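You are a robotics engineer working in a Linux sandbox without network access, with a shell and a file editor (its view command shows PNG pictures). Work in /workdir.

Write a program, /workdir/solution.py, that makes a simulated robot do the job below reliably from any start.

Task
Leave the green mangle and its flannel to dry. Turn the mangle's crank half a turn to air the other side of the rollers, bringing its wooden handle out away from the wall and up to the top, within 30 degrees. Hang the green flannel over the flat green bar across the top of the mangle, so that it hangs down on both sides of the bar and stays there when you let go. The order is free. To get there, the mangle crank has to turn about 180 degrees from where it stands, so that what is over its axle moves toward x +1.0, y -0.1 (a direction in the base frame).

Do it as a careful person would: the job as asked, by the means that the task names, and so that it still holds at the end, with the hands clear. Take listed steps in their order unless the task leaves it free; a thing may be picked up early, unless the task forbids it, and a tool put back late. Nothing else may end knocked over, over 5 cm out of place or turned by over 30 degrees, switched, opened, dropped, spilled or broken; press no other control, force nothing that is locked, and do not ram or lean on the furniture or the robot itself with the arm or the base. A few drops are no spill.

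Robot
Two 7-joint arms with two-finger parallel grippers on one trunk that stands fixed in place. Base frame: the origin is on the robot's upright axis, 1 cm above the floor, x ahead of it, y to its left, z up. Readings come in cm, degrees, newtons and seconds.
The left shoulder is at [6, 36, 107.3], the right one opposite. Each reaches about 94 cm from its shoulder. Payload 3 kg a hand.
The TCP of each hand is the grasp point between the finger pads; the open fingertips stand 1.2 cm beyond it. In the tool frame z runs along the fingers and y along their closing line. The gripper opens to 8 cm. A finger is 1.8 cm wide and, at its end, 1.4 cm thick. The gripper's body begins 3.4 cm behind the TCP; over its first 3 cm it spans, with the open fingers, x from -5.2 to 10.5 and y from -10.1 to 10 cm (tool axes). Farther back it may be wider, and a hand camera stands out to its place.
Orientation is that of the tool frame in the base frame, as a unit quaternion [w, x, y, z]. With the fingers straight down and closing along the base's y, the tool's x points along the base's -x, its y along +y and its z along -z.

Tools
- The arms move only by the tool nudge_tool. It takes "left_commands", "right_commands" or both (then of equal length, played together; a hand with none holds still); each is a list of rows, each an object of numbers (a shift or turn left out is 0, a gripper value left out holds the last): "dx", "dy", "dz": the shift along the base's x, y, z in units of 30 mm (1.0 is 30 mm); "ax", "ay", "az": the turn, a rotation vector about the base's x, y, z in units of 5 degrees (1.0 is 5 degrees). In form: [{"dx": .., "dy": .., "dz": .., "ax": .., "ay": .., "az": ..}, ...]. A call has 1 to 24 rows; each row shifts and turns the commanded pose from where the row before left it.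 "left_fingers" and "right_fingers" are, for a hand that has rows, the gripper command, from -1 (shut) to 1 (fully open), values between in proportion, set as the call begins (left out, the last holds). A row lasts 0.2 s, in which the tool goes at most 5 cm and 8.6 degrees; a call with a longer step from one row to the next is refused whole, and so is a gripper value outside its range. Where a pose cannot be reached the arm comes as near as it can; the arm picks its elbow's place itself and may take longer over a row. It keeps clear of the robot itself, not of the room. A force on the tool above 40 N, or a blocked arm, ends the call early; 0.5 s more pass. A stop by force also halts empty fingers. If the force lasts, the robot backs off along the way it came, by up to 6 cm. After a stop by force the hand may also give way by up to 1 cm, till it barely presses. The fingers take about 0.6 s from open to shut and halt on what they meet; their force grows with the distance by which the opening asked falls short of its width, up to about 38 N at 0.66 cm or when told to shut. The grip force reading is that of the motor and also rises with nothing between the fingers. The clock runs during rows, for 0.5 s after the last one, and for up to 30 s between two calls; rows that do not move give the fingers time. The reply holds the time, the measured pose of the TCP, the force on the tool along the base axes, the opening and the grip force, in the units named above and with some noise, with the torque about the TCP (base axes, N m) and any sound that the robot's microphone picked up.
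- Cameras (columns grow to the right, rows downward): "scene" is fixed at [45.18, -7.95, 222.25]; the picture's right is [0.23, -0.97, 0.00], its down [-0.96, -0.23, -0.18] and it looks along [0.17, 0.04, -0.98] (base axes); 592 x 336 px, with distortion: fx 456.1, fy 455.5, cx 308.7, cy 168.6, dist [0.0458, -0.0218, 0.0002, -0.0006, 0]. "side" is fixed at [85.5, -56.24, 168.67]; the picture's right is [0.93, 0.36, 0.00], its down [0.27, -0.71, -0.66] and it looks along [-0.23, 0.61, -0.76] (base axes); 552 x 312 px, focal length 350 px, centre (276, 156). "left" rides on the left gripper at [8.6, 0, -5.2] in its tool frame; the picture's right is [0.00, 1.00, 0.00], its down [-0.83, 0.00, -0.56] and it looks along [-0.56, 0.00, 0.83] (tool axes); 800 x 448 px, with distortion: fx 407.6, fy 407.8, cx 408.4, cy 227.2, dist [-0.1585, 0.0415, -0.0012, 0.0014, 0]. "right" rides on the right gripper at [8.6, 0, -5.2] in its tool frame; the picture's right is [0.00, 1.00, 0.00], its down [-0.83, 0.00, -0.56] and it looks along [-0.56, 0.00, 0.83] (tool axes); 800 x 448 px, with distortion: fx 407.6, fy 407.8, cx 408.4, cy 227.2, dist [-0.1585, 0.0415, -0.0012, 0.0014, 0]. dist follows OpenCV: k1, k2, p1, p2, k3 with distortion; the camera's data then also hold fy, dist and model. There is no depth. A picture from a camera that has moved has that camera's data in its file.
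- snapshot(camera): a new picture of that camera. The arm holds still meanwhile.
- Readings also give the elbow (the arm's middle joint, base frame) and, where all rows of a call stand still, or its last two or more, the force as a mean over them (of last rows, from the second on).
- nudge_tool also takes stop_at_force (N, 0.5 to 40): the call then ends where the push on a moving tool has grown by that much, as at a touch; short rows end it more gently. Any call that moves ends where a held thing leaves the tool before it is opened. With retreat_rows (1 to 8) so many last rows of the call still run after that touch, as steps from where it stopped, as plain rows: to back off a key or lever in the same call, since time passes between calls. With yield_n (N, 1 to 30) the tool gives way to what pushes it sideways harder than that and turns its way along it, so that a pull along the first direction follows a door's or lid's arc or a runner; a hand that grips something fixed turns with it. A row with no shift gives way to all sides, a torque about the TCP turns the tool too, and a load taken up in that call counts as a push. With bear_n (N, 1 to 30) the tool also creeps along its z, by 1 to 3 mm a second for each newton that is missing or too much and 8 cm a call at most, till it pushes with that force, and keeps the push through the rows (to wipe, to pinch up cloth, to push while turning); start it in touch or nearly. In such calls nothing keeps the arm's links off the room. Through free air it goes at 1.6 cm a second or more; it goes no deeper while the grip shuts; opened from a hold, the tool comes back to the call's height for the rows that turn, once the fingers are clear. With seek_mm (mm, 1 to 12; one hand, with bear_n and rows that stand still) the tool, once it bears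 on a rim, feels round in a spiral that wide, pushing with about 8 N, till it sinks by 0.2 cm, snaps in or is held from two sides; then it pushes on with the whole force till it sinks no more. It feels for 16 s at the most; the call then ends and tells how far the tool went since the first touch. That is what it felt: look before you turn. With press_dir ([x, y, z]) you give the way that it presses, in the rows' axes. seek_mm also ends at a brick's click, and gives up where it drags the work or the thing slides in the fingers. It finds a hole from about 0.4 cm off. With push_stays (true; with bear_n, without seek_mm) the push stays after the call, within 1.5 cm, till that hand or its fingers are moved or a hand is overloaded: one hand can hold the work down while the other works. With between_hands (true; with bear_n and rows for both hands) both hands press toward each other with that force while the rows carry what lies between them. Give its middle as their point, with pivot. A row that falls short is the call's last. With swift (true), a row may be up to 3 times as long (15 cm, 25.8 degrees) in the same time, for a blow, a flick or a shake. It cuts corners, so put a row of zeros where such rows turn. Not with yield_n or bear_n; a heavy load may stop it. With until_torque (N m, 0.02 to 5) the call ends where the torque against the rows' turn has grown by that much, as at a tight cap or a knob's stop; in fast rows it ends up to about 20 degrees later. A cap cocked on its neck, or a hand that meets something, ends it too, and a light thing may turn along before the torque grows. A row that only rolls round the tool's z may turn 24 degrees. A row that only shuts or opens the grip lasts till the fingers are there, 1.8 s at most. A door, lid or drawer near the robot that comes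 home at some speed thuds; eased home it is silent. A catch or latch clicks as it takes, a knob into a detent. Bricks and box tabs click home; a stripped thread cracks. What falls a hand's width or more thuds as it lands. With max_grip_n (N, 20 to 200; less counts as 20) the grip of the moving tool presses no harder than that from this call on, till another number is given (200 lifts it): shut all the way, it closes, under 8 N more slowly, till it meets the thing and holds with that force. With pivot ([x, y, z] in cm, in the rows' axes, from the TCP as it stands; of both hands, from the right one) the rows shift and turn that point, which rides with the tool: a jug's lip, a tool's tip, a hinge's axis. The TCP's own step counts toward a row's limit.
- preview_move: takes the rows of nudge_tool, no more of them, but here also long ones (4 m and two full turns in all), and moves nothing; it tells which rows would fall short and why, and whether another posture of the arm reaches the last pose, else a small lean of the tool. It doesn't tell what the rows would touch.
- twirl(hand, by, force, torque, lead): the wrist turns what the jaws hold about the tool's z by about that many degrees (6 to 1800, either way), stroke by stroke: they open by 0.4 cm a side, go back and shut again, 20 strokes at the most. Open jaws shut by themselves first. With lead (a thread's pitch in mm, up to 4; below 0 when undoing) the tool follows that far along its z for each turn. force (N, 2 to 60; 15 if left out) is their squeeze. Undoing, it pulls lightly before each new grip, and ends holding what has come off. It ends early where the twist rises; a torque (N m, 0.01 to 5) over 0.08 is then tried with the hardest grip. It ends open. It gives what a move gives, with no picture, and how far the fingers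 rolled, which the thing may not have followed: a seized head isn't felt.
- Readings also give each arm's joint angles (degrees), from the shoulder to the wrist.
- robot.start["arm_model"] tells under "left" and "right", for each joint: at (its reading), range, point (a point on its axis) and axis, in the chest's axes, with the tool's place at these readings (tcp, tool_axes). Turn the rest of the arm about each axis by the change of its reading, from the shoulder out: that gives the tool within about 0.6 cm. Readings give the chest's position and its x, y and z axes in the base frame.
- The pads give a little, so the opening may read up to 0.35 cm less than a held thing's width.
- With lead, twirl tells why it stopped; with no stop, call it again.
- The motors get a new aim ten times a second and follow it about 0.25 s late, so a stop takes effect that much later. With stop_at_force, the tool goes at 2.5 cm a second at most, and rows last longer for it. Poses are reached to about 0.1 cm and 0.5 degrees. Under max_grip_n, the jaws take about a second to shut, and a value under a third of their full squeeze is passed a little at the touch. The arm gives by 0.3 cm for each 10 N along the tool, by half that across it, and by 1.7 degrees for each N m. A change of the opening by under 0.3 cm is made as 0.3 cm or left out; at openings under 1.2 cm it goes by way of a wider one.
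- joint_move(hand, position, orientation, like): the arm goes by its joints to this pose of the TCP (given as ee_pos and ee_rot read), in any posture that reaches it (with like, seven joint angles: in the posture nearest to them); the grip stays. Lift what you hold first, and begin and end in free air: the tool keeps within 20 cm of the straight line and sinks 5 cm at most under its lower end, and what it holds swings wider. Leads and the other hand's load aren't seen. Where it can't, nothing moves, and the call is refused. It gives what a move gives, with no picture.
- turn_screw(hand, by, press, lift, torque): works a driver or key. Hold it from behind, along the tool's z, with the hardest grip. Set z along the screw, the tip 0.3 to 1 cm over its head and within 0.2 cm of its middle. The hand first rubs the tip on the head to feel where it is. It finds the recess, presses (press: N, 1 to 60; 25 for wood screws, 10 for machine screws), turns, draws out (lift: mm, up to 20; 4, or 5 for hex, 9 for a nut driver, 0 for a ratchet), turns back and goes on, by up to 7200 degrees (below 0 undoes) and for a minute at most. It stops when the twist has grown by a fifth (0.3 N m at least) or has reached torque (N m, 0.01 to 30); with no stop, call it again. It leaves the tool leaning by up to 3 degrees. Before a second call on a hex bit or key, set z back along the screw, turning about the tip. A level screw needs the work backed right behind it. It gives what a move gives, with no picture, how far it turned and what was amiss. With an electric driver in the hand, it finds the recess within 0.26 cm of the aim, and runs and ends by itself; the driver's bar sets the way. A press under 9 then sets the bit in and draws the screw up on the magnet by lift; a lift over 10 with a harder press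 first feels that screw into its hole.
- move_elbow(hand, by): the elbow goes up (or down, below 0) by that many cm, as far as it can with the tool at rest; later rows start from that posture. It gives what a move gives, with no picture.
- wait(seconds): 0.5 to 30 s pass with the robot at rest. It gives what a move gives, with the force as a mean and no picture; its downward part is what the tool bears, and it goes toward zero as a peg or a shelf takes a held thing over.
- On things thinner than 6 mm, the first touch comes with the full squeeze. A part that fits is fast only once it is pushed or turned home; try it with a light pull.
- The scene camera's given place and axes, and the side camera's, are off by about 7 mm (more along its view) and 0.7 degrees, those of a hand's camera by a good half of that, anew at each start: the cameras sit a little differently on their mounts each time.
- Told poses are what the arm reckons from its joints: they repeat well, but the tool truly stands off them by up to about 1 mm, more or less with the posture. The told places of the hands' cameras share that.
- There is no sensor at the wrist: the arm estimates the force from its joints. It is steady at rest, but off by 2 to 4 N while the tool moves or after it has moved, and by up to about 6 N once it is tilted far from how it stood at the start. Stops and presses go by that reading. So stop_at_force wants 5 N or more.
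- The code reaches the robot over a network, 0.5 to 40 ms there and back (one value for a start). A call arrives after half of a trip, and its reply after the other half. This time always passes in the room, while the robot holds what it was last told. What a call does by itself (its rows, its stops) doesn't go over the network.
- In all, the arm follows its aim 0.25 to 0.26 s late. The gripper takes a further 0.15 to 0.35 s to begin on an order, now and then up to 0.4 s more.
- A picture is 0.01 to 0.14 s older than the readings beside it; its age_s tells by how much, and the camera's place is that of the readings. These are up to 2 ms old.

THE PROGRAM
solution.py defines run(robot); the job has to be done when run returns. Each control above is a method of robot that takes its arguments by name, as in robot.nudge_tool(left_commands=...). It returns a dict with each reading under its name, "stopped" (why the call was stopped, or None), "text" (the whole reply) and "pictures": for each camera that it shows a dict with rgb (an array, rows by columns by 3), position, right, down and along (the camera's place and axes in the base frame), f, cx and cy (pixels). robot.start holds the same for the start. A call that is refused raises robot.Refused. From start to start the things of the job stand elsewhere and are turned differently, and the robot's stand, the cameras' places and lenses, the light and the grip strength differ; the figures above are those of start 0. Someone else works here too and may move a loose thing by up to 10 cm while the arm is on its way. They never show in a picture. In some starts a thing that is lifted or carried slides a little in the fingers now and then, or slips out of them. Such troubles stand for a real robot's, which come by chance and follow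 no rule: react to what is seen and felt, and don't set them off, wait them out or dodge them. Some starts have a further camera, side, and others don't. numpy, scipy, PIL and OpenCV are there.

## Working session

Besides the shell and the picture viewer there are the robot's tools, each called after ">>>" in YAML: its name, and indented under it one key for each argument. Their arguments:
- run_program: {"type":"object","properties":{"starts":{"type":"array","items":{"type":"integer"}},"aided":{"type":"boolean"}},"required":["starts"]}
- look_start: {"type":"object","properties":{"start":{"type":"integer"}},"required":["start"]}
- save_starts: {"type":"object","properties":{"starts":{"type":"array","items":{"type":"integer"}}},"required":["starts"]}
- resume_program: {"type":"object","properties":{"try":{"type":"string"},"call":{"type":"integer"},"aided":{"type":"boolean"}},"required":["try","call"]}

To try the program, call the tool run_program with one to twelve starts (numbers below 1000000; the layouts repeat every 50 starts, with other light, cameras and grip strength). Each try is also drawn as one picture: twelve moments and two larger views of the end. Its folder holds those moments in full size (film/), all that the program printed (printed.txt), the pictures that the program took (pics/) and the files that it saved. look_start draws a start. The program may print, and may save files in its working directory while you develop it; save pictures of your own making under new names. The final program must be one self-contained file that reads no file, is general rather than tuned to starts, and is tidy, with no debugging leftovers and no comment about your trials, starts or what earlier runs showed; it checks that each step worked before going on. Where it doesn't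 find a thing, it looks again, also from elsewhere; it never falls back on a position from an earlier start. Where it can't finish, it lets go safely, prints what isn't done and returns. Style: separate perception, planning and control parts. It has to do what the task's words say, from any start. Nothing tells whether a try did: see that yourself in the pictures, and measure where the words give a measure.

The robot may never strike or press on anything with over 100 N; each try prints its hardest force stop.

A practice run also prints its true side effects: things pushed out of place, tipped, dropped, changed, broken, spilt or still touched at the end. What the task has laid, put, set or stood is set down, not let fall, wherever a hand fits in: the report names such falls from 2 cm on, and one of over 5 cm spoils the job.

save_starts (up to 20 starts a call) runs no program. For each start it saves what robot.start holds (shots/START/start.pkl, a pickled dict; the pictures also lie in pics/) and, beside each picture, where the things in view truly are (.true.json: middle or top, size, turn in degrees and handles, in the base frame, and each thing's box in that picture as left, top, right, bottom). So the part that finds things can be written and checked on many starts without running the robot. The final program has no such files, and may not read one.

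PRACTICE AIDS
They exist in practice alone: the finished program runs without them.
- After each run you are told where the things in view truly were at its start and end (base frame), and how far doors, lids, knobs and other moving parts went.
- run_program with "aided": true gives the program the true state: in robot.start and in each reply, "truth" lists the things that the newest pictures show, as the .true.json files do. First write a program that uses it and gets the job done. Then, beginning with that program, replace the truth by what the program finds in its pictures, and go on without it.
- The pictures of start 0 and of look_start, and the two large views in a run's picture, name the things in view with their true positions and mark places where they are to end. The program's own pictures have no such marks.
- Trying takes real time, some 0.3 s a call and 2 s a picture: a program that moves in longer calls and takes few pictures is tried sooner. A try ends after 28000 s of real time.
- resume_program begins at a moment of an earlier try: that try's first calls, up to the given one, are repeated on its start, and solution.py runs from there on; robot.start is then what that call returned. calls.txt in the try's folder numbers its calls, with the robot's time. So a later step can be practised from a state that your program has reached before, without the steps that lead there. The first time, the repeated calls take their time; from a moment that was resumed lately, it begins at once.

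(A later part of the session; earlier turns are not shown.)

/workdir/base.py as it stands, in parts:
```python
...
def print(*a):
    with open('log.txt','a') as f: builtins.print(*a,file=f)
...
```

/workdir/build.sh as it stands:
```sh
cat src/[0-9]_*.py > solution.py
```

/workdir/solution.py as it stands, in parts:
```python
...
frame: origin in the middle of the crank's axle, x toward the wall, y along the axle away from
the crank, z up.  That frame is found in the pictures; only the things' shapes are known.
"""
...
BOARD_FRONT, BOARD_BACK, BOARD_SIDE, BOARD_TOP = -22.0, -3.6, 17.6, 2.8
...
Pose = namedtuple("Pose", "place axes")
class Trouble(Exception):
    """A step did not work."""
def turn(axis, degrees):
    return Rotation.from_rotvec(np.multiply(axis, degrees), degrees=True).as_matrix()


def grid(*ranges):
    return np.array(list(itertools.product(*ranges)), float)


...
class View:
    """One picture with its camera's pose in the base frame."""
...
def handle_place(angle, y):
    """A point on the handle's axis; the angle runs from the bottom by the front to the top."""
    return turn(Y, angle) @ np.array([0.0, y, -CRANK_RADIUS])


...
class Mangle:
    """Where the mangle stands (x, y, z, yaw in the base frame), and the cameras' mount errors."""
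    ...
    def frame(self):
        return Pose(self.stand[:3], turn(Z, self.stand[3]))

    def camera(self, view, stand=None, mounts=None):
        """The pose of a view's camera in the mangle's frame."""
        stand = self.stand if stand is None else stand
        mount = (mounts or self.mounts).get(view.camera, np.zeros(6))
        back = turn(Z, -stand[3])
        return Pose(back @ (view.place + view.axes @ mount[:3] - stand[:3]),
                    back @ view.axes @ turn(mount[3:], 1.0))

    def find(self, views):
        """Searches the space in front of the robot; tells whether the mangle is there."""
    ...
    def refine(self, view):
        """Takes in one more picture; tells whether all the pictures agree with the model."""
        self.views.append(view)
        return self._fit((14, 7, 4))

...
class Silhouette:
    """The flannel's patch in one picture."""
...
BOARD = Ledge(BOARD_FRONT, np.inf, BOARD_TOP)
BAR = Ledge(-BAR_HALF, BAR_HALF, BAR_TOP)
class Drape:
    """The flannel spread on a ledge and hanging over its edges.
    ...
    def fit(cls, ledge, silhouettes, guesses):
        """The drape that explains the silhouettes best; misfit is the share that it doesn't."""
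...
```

View /workdir/v/m.png

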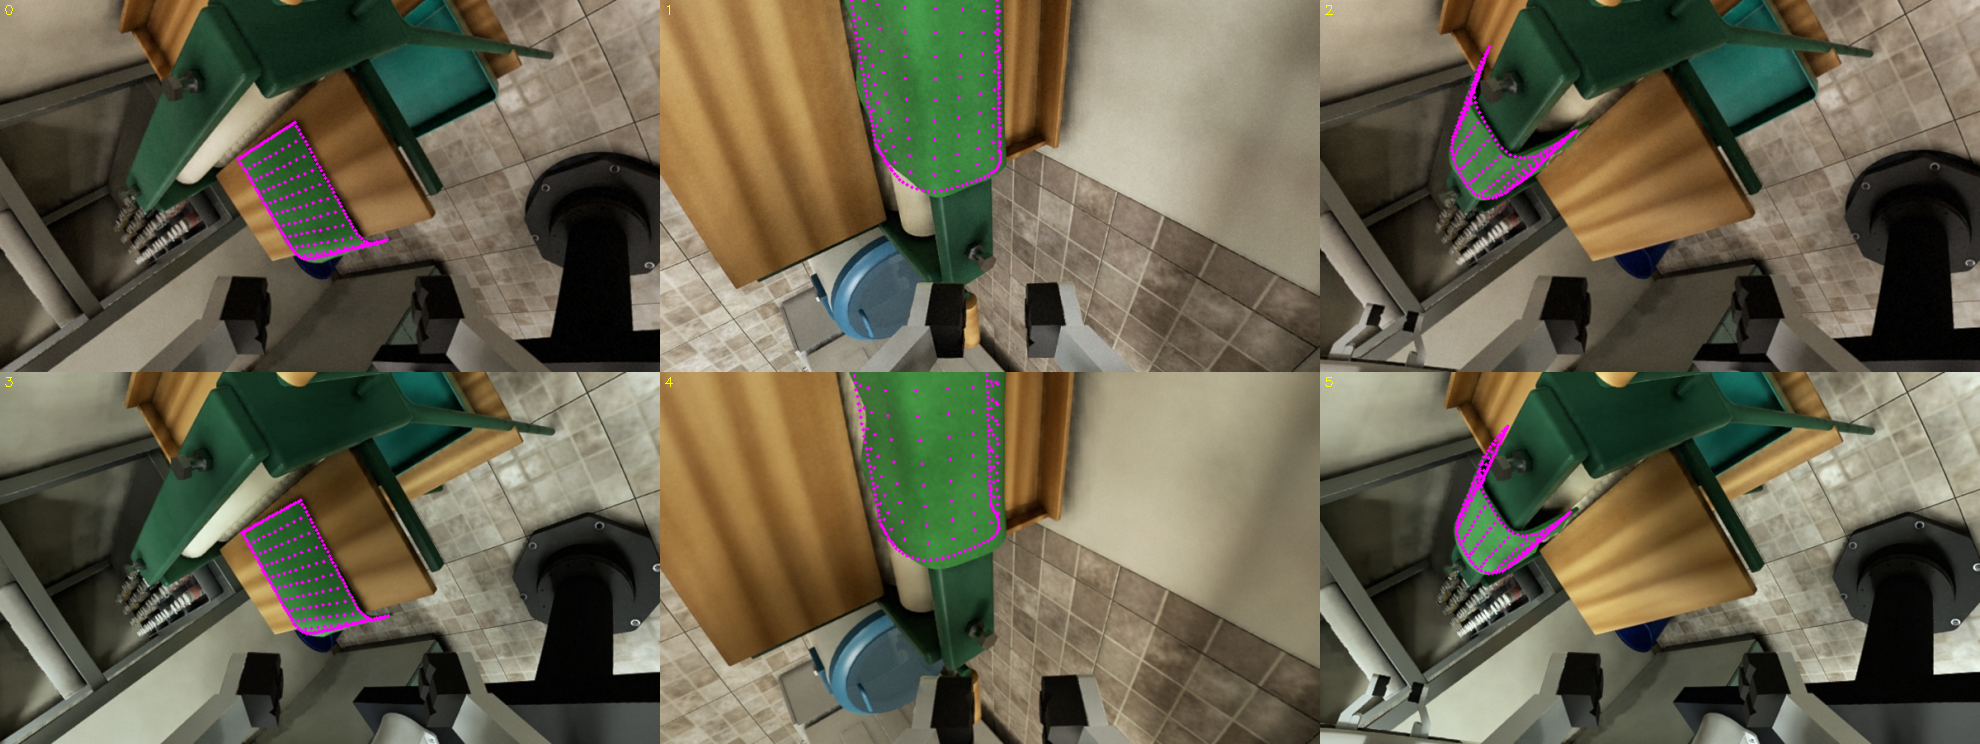

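```bash
cd /workdir && cat > src/4_plan.py <<'EOF'

# ======================================================================================
# Planning: poses and ways of the hands
# ======================================================================================

def hand_axes(tilt, roll, yaw=0.0):
    """Fingers down, rolled about themselves, tilted toward the wall and then yawed."""
    return turn(Z, yaw) @ turn(Y, -tilt) @ turn(Z, roll) @ np.diag([-1.0, 1.0, -1.0])


def right_pose(place, tilt, yaw=0.0):
    return Pose(np.array(place, float), hand_axes(tilt, 90, yaw))


def left_pose(place, tilt, yaw=0.0, skew=0.0):
    """Skew turns the hand about its closing line, which leaves the pads' plane as it is."""
    return Pose(np.array(place, float), hand_axes(tilt, -90, yaw) @ turn(Y, skew))


CRANK_VIEWS = [right_pose((-20, -32, 16), 55), right_pose((-22, -35, 10), 60, 10)]
BOARD_VIEW = right_pose((-13, -27, 31), 27, 70)
REAR_VIEW = right_pose((3.5, -32, 29), 68, 63)
FRONT_VIEW = left_pose((-21, 1, 23), 70, 8)
LEFT_POSTURE = [0, -5, 30, 140, -120, 35, 45]

STROKE, STROKE_TILT, GRIP_Y = 45.0, 73.0, -31.0


def handle_grip(angle, tilt=STROKE_TILT):
    return right_pose(handle_place(angle, GRIP_Y), tilt)


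def drawn_back(pose, distance):
    return Pose(pose.place - distance * pose.axes[:, 2], pose.axes)


def crank_strokes(angle):
    """Arcs that take the handle to the top; it doesn't spin, so the hand turns along with it."""
    count = int(np.ceil(abs(180 - angle) / (STROKE + 2)))
    ends = np.linspace(angle, 180, count + 1)
    return [[handle_grip(now, STROKE_TILT - now + min(first, last))
             for now in np.linspace(first, last, 10)] for first, last in zip(ends, ends[1:])]


def rows_along(pose, way, step):
    """Shifts and turns, one pair a row, that lead from a pose through the way's poses."""
    for goal in way:
        shift = goal.place - pose.place
        twist = Rotation.from_matrix(goal.axes @ pose.axes.T).as_rotvec(degrees=True)
        count = int(max(np.linalg.norm(shift) / step, np.linalg.norm(twist) / 8.0)) + 1
        yield from [(shift / count, twist / count)] * count
        pose = goal


def skew_for(place, yaw, shoulder):
    """The least skew that keeps the wrist of a level hand far enough from its shoulder."""
    for skew in range(0, 50, 5):
        wrist = drawn_back(left_pose(place, 90, yaw, skew), 26.0).place
        if np.linalg.norm((wrist - shoulder)[:2]) > 28.0:
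            break
    return skew


def hem_grip(drape, shoulder):
    """The level hand's pose round the hem that hangs off the board, and the hand's skew."""
    hem = drape.points[0].mean(0)
    place = (min(hem[0], BOARD_FRONT - 2.0), hem[1], min(hem[2] + 2.5, BOARD_TOP))
    skew = skew_for(place, drape.yaw, shoulder)
    return left_pose(place, 90, drape.yaw, skew), skew


def hanging_way(skew):
    """Up from the board and over the bar, which holds the flannel's lower part back."""
    return [left_pose((x, 0, z), tilt, 0, skew)
            for x, z, tilt in ((-16, 22, 70), (-8, 26, 45), (1, 24.5, 38), (6.3, 19.6, 31))]

EOF
cat > src/5_control.py <<'EOF'

# ======================================================================================
# Control
# ======================================================================================

class Arm:
    """One arm, moved in the mangle's frame."""

    def __init__(self, robot, side, mangle):
        self.robot, self.side, self.mangle = robot, side, mangle
        self.reply = robot.start

    def reading(self, name):
        return np.array(self.reply[f"{self.side}_{name}"], float)

    @property
    def pose(self):
        origin, axes = self.mangle.frame
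        attitude = Rotation.from_quat(np.roll(self.reading("ee_rot"), -1)).as_matrix()
        return Pose((self.reading("ee_pos") - origin) @ axes, axes.T @ attitude)

    @property
    def shoulder(self):
        start, (origin, axes) = self.robot.start, self.mangle.frame
        offset = np.dot(start["arm_model"][self.side]["point"][0], start["chest axes"])
        return (start["chest position"] + offset - origin) @ axes

    def look(self):
        return View(self.side, self.robot.snapshot(camera=self.side)["pictures"][self.side])

    def grip(self, opening, **options):
        """Sets the jaws and gives the opening that they come to."""
        self._nudge([{"dx": 0.0}], **{f"{self.side}_fingers": opening / 4 - 1}, **options)
        return self.reading("grip_width")

    def follow(self, way, step=4.0, **options):
        axes = self.mangle.frame.axes
        rows = [dict(zip(("dx", "dy", "dz", "ax", "ay", "az"),
                         np.r_[axes @ shift / 3, axes @ twist / 5].tolist()))
                for shift, twist in rows_along(self.pose, way, step)]
        for first in range(0, len(rows), 24):
            self._nudge(rows[first:first + 24], **options)
            if self.reply["stopped"] or "out of reach" in self.reply["text"]:
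                break
        self._check_arrival(way[-1])

    def swing(self, goal, posture):
        """Goes to a pose in free air by the joints, to end in a posture like the given one."""
        origin, axes = self.mangle.frame
        self.reply = self.robot.joint_move(
            hand=self.side, position=(origin + axes @ goal.place).tolist(), like=posture,
            orientation=np.roll(Rotation.from_matrix(axes @ goal.axes).as_quat(), 1).tolist())
        self._check_arrival(goal)

    def _nudge(self, rows, **options):
        self.reply = self.robot.nudge_tool(**{f"{self.side}_commands": rows}, **options)

    def _check_arrival(self, goal):
        if self.reply["stopped"]:
            raise Trouble(self.reply["stopped"])
        if np.linalg.norm(self.pose.place - goal.place) > 1.0:
            raise Trouble(f"the {self.side} hand fell short of its aim")

EOF
cat > dbg.py <<'EOF'

import time as _time
np.set_printoptions(precision=2,suppress=True,linewidth=220)
def LOG(*a):
    with open('log.txt','a') as f: print(*a,file=f)
def _show(s,tag):
    r=s.reply
    if s.mangle.stand is None: return
    ex=[l for l in r['text'].split('\n') if not l.startswith(('left_','right_','chest','time')) and 'allow a turn' not in l and 'stops so far' not in l]
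    LOG(tag,s.side,'t',r['time'],'p',s.pose.place,'F',(s.reading('contact_force')@s.mangle.frame.axes).round(1),'w',r[s.side+'_grip_width'],'q',np.round(r[s.side+'_joint angles']).astype(int).tolist(),ex or '')
_n=Arm._nudge
def _nudge(s,rows,**k):
    _n(s,rows,**k);_show(s,'N')
Arm._nudge=_nudge
_s=Arm.swing
def _swing(s,*a,**k):
    try: _s(s,*a,**k)
    finally: _show(s,'J')
Arm.swing=_swing
_TF={}
def TRUTH(r,m):
    for x in r.get('truth') or []:
        if x['name']=='mangle crank':
            if not _TF:
                p=np.array(x['pivot']);y=p-x['handles'][0];_TF['f']=np.r_[p,np.degrees(np.arctan2(-y[0],y[1]))]
            LOG('  T crank',x['now'],'err',(m.stand[:3]-_TF['f'][:3])@m.frame.axes,round(m.stand[3]-_TF['f'][3],2))
    for x in r.get('truth') or []:
        if x['name']=='green flannel' and _TF:
            p,R=_TF['f'][:3],turn(Z,_TF['f'][3])
            LOG('  T flannel',((np.array(x['centre'])-p)@R).round(1),np.round((np.array(x['own_corners'])-p)@R,1).tolist(),'top',round(x['top_z']-p[2],1))
def _look(s):
    r=s.robot.snapshot(camera=s.side)
    if s.mangle.stand is not None:
        if not _TF: TRUTH(s.robot.start,s.mangle)
        TRUTH(r,s.mangle)
    return View(s.side,r['pictures'][s.side])
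Arm.look=_look
_f=Drape.fit.__func__
def _fit(c,ledge,*a,**k):
    t=_time.time();D=_f(c,ledge,*a,**k)
    LOG('  D','bar' if ledge is BAR else 'board',D.shape.round(1),round(D.misfit,3),D.points[[0,-1,-1,0],[0,0,-1,-1]].round(1).tolist(),round(_time.time()-t,1));return D
Drape.fit=classmethod(_fit)
_c=crank_angle
def crank_angle(*a):
    r=_c(*a);LOG('  C',r);return r
EOF
cat > exp.py <<'EOF'
def run(robot):
    m=Mangle();P=robot.start['pictures']
    LOG(m.find([View(k,P[k]) for k in('left','right','scene')]))
    L,R=Arm(robot,'left',m),Arm(robot,'right',m)
    sil=lambda a:(lambda v:Silhouette(v,m.camera(v)))(a.look())
    try:
        R.follow(CRANK_VIEWS[:1]);v=R.look();LOG(m.refine(v))
        a=crank_angle(v,m.camera(v))
        R.follow([drawn_back(handle_grip(a),10)]);v=R.look();crank_angle(v,m.camera(v))
        R.grip(5.6)
        for st in crank_strokes(a):
            R.follow(st[:1],2);R.grip(0,max_grip_n=30);R.follow(st[1:]);R.grip(4.6)
        R.follow([drawn_back(R.pose,7),CRANK_VIEWS[0]]);v=R.look();crank_angle(v,m.camera(v))
        R.follow([BOARD_VIEW]);v=R.look();LOG(m.refine(v))
        L.swing(FRONT_VIEW,LEFT_POSTURE);LOG(m.refine(L.look()))
        D=Drape.fit(BOARD,[sil(R)],grid([-18,-13],[-8,0,8],[-30,0,30],[70],[70]))
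        g,skew=hem_grip(D,L.shoulder);LOG('skew',skew)
        b=drawn_back(g,5)
        L.follow([Pose(b.place+12*Z,b.axes),b]);Drape.fit(BOARD,[sil(R),sil(L)],[D.shape])
        L.follow([g],2);L.grip(0,max_grip_n=30)
        L.follow([Pose(g.place+(2,0,10),g.axes)]+hanging_way(skew),2)
        R.look()
        L.grip(2)
        L.follow([left_pose((4,0,26),40,0,skew),left_pose((-10,0,28),55,0,skew),FRONT_VIEW],3)
        s=[sil(L),sil(R)];R.follow([REAR_VIEW]);s.append(sil(R));R.follow([BOARD_VIEW])
        D=Drape.fit(BAR,s,grid([-4,0,4],[-6,0,6],[0],[70],[70]))
        for x0,x1,op in ((-1.5,.5,6),(1,-1,6),(-1.5,.5,0)):
            LOG('DRAG',x0,x1,op)
            L.grip(op)
            A=hand_axes(30,0)
            L.follow([Pose(np.array([x0-.6,D.y,22.]),A)])
            try: L.follow([Pose(np.array([x0-.6,D.y,16.]),A)],1,stop_at_force=5)
            except Trouble: pass
            try: L.follow([Pose(L.pose.place+(x1-x0)*X,A)],.3,bear_n=4,press_dir=[0,0,-1])
            except Trouble: pass
            L.follow([Pose(L.pose.place+6*Z,A)],2);R.look()
    except Trouble as e: print(e)
EOF
sh build.sh; cat dbg.py exp.py >> solution.py; python3 -c "import solution"
```

```text
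(no output)
```

>>> run_program:
  starts: [0,3,4,16,29,27]
  aided: true

```text
start 0: the program ran to its end; ended at 30 s after 16 calls; force stops 1, the hardest at 49 N; side effects: mangle crank is still touched; picture: runs/008_start0/film.png
truly, at the start (base frame, cm): mangle crank middle [80.2, 5.1, 87.1], turned to 0.0 degrees (shut 0.0, open 360.0); green flannel middle [64.7, 8.7, 90.7], its own corners [[55.0, 2.1, 86.9], [74.1, -0.2, 91.1], [76.1, 14.7, 91.1], [55.7, 16.9, 88.4]], 100% lying open; mangle top roller middle [80.4, 7.3, 94.4], turned to 0.0 degrees (shut 0.0, open 360.0); cotton pads pack middle [76.5, 53.2, 122.7], turned -93.0 degrees; cotton pads pack middle [76.6, 53.2, 120.5], turned -93.0 degrees; blue duster middle [94.1, -51.2, 144.3], its own corners [[102.2, -43.6, 144.3], [87.5, -42.9, 144.7], [86.3, -58.5, 144.3], [101.1, -59.3, 144.3]], 100% lying open; cotton pads pack middle [82.1, 52.9, 120.5], turned -94.0 degrees; cotton pads pack middle [82.2, 52.9, 122.7], turned -95.0 degrees
truly, at the end (base frame, cm): mangle crank middle [79.4, 5.1, 88.4], turned to 116.0 degrees (shut 0.0, open 360.0); green flannel middle [64.7, 8.7, 90.7], its own corners [[55.0, 2.1, 86.9], [74.1, -0.2, 91.1], [76.1, 14.7, 91.1], [55.7, 16.9, 88.4]], 100% lying open; mangle top roller middle [80.4, 7.3, 94.4], turned to 116.0 degrees (shut 0.0, open 360.0); cotton pads pack middle [76.5, 53.2, 122.7], turned -93.0 degrees; cotton pads pack middle [76.6, 53.2, 120.5], turned -93.0 degrees; cotton pads pack middle [82.2, 52.9, 122.7], turned -95.0 degrees; cotton pads pack middle [82.1, 52.9, 120.5], turned -94.0 degrees
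truly, parts that move: mangle crank turns from 0 (shut) to 360 (open) degrees: 0 at the start, -0.1 to 116 on the way, 116 at the end; mangle top roller turns from 0 (shut) to 360 (open) degrees: 0 at the start, -0.1 to 116 on the way, 116 at the end; spin dryer lid turns from 0 (shut) to 100 (open) degrees: -0 at the start, -0 to -0 on the way, -0 at the end; spin dryer switch turns from 0 (shut) to 20 (open) degrees: -0 at the start, -0 to -0 on the way, -0 at the end
stopped in row 7 (right hand): the force on the tool passed its limit at 49 N (the readings are from after the stop); the commanded pose is now the measured one

start 3: the program ran to its end; ended at 95 s after 61 calls; force stops 0; side effects: none; picture: runs/008_start3/film.png
truly, at the start (base frame, cm): mangle crank middle [72.6, 9.6, 88.5], turned to 0.0 degrees (shut 0.0, open 360.0); green flannel middle [56.9, 12.0, 92.1], its own corners [[47.7, 4.5, 88.3], [67.0, 3.8, 92.5], [67.7, 18.8, 92.5], [47.3, 19.4, 89.8]], 100% lying open; cotton pads pack middle [65.0, 57.3, 124.1], turned -89.0 degrees; cotton pads pack middle [70.6, 57.4, 124.1], turned -90.0 degrees; mangle top roller middle [72.6, 11.9, 95.8], turned to 0.0 degrees (shut 0.0, open 360.0); cotton pads pack middle [76.1, 57.3, 124.1], turned -91.0 degrees
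truly, at the end (base frame, cm): mangle crank middle [72.6, 9.6, 90.3], turned to 178.5 degrees (shut 0.0, open 360.0); green flannel middle [73.0, 12.0, 102.9], its own corners [[77.6, 3.5, 97.8], [67.8, 5.1, 99.6], [67.7, 19.8, 100.5], [76.9, 18.3, 97.1]], 52% lying open; mangle top roller middle [72.6, 11.9, 95.8], turned to 178.5 degrees (shut 0.0, open 360.0)
truly, parts that move: mangle crank turns from 0 (shut) to 360 (open) degrees: 0 at the start, 0 to 178.5 on the way, 178.5 at the end; mangle top roller turns from 0 (shut) to 360 (open) degrees: 0 at the start, 0 to 178.5 on the way, 178.5 at the end; spin dryer lid turns from 0 (shut) to 100 (open) degrees: -0 at the start, -0 to -0 on the way, -0 at the end; spin dryer switch turns from 0 (shut) to 20 (open) degrees: -0 at the start, -0 to -0 on the way, -0 at the end; mini lotion bottle flip top turns from 0 (shut) to 150 (open) degrees: -0 at the start, -0 to -0 on the way, -0 at the end

start 4: the program ran to its end; ended at 101 s after 61 calls; force stops 1, the hardest at 40 N; side effects: none; picture: runs/008_start4/film.png
truly, at the start (base frame, cm): mangle crank middle [78.6, 16.1, 87.2], turned to 0.0 degrees (shut 0.0, open 360.0); green flannel middle [62.8, 17.3, 90.7], its own corners [[54.1, 9.3, 87.0], [73.4, 10.0, 91.2], [73.0, 25.0, 91.2], [52.6, 24.1, 88.5]], 100% lying open; cotton pads pack middle [67.6, 63.1, 122.8], turned -85.0 degrees; mangle top roller middle [78.4, 18.3, 94.5], turned to 0.0 degrees (shut 0.0, open 360.0)
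truly, at the end (base frame, cm): mangle crank middle [78.5, 16.1, 89.0], turned to 178.0 degrees (shut 0.0, open 360.0); green flannel middle [85.2, 20.9, 88.6], its own corners [[82.0, 11.1, 87.0], [93.1, 18.6, 87.6], [85.4, 31.3, 87.6], [83.4, 25.6, 87.6]], 53% lying open; mangle top roller middle [78.4, 18.3, 94.5], turned to 178.0 degrees (shut 0.0, open 360.0); nail brush middle [100.1, 34.0, 145.8], turned -83.0 degrees
truly, parts that move: mangle crank turns from 0 (shut) to 360 (open) degrees: 0 at the start, 0 to 178 on the way, 178 at the end; mangle top roller turns from 0 (shut) to 360 (open) degrees: 0 at the start, 0 to 178 on the way, 178 at the end; spin dryer lid turns from 0 (shut) to 100 (open) degrees: -0 at the start, -0 to -0 on the way, -0 at the end; spin dryer switch turns from 0 (shut) to 20 (open) degrees: -0 at the start, -0 to -0 on the way, -0 at the end; mini lotion bottle flip top turns from 0 (shut) to 150 (open) degrees: -0 at the start, -0 to -0 on the way, -0 at the end; mini lotion bottle flip top turns from 0 (shut) to 150 (open) degrees: -0 at the start, -0 to -0 on the way, -0 at the end; mini lotion bottle flip top turns from 0 (shut) to 150 (open) degrees: -0 at the start, -0 to -0 on the way, -0 at the end; mini lotion bottle flip top turns from 0 (shut) to 150 (open) degrees: -0 at the start, -0 to -0 on the way, -0 at the end

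start 16: the program ran to its end; ended at 95 s after 61 calls; force stops 0; side effects: none; picture: runs/008_start16/film.png
truly, at the start (base frame, cm): mangle crank middle [70.2, 22.2, 88.7], turned to 0.0 degrees (shut 0.0, open 360.0); green flannel middle [54.3, 23.0, 92.2], its own corners [[45.9, 14.7, 88.5], [65.2, 15.9, 92.7], [64.4, 30.9, 92.7], [44.0, 29.4, 89.9]], 100% lying open; mangle top roller middle [70.0, 24.4, 96.0], turned to 0.0 degrees (shut 0.0, open 360.0); kitchen roll middle [92.1, 24.4, 157.1], turned -88.0 degrees; toilet roll middle [92.5, 8.3, 150.5], turned -78.0 degrees
truly, at the end (base frame, cm): mangle crank middle [70.1, 22.2, 90.4], turned to 175.6 degrees (shut 0.0, open 360.0); green flannel middle [70.5, 24.0, 103.0], its own corners [[75.9, 16.2, 97.7], [66.1, 16.4, 99.9], [64.5, 31.0, 100.6], [74.1, 30.9, 97.2]], 49% lying open; mangle top roller middle [70.0, 24.4, 96.0], turned to 175.6 degrees (shut 0.0, open 360.0)
truly, parts that move: mangle crank turns from 0 (shut) to 360 (open) degrees: 0 at the start, 0 to 176.3 on the way, 175.6 at the end; mangle top roller turns from 0 (shut) to 360 (open) degrees: 0 at the start, 0 to 176.3 on the way, 175.6 at the end; spin dryer lid turns from 0 (shut) to 100 (open) degrees: -0 at the start, -0 to -0 on the way, -0 at the end; spin dryer switch turns from 0 (shut) to 20 (open) degrees: -0 at the start, -0 to -0 on the way, -0 at the end

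start 29: the program ran to its end; ended at 97 s after 61 calls; force stops 1, the hardest at 40 N; side effects: none; picture: runs/008_start29/film.png
truly, at the start (base frame, cm): mangle crank middle [80.8, 4.2, 88.8], turned to 0.0 degrees (shut 0.0, open 360.0); green flannel middle [65.5, 8.5, 92.4], its own corners [[55.5, 2.3, 88.6], [74.6, -0.8, 92.8], [77.1, 14.0, 92.8], [56.9, 17.1, 90.1]], 100% lying open; cotton pads pack middle [79.2, 52.5, 124.4], turned -96.0 degrees
truly, at the end (base frame, cm): mangle crank middle [80.8, 4.2, 90.6], turned to 178.2 degrees (shut 0.0, open 360.0); green flannel middle [87.5, 6.5, 90.1], its own corners [[84.6, -2.6, 89.2], [91.3, -0.1, 90.0], [91.5, 14.7, 89.8], [85.4, 12.1, 89.2]], 45% lying open; mangle top roller middle [81.1, 6.5, 96.1], turned to 178.2 degrees (shut 0.0, open 360.0)
truly, parts that move: mangle crank turns from 0 (shut) to 360 (open) degrees: 0 at the start, 0 to 178.2 on the way, 178.2 at the end; mangle top roller turns from 0 (shut) to 360 (open) degrees: 0 at the start, 0 to 178.2 on the way, 178.2 at the end; spin dryer lid turns from 0 (shut) to 100 (open) degrees: -0 at the start, -0 to -0 on the way, -0 at the end; spin dryer switch turns from 0 (shut) to 20 (open) degrees: -0 at the start, -0 to -0 on the way, -0 at the end; mini lotion bottle flip top turns from 0 (shut) to 150 (open) degrees: -0 at the start, -0 to -0 on the way, -0 at the end; mini lotion bottle flip top turns from 0 (shut) to 150 (open) degrees: -0 at the start, -0 to -0 on the way, -0 at the end; mini lotion bottle flip top turns from 0 (shut) to 150 (open) degrees: -0 at the start, -0 to -0 on the way, -0 at the end

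start 27: the program ran to its end; ended at 100 s after 61 calls; force stops 0; side effects: none; picture: runs/008_start27/film.png
truly, at the start (base frame, cm): mangle crank middle [73.6, -2.9, 87.9], turned to 0.0 degrees (shut 0.0, open 360.0); green flannel middle [58.3, 1.5, 91.4], its own corners [[48.3, -4.7, 87.7], [67.3, -7.9, 91.9], [69.9, 6.9, 91.9], [49.7, 10.0, 89.2]], 100% lying open; blue duster middle [85.1, -59.8, 145.1], its own corners [[93.4, -52.5, 145.1], [78.8, -51.1, 145.4], [76.9, -66.7, 145.1], [91.6, -68.1, 145.1]], 100% lying open; cotton pads pack middle [72.1, 45.4, 123.5], turned -96.0 degrees
truly, at the end (base frame, cm): mangle crank middle [73.5, -2.9, 89.7], turned to 177.4 degrees (shut 0.0, open 360.0); green flannel middle [82.2, -0.7, 89.1], its own corners [[79.9, -8.0, 88.3], [86.1, -10.4, 88.3], [91.4, 3.4, 88.3], [82.5, 1.9, 88.3]], 62% lying open; mangle top roller middle [73.9, -0.6, 95.2], turned to 177.4 degrees (shut 0.0, open 360.0)
truly, parts that move: mangle crank turns from 0 (shut) to 360 (open) degrees: 0 at the start, -0.1 to 177.4 on the way, 177.4 at the end; mangle top roller turns from 0 (shut) to 360 (open) degrees: 0 at the start, -0.1 to 177.4 on the way, 177.4 at the end; spin dryer lid turns from 0 (shut) to 100 (open) degrees: -0 at the start, -0 to -0 on the way, -0 at the end; spin dryer switch turns from 0 (shut) to 20 (open) degrees: -0 at the start, -0 to -0 on the way, -0 at the end
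```

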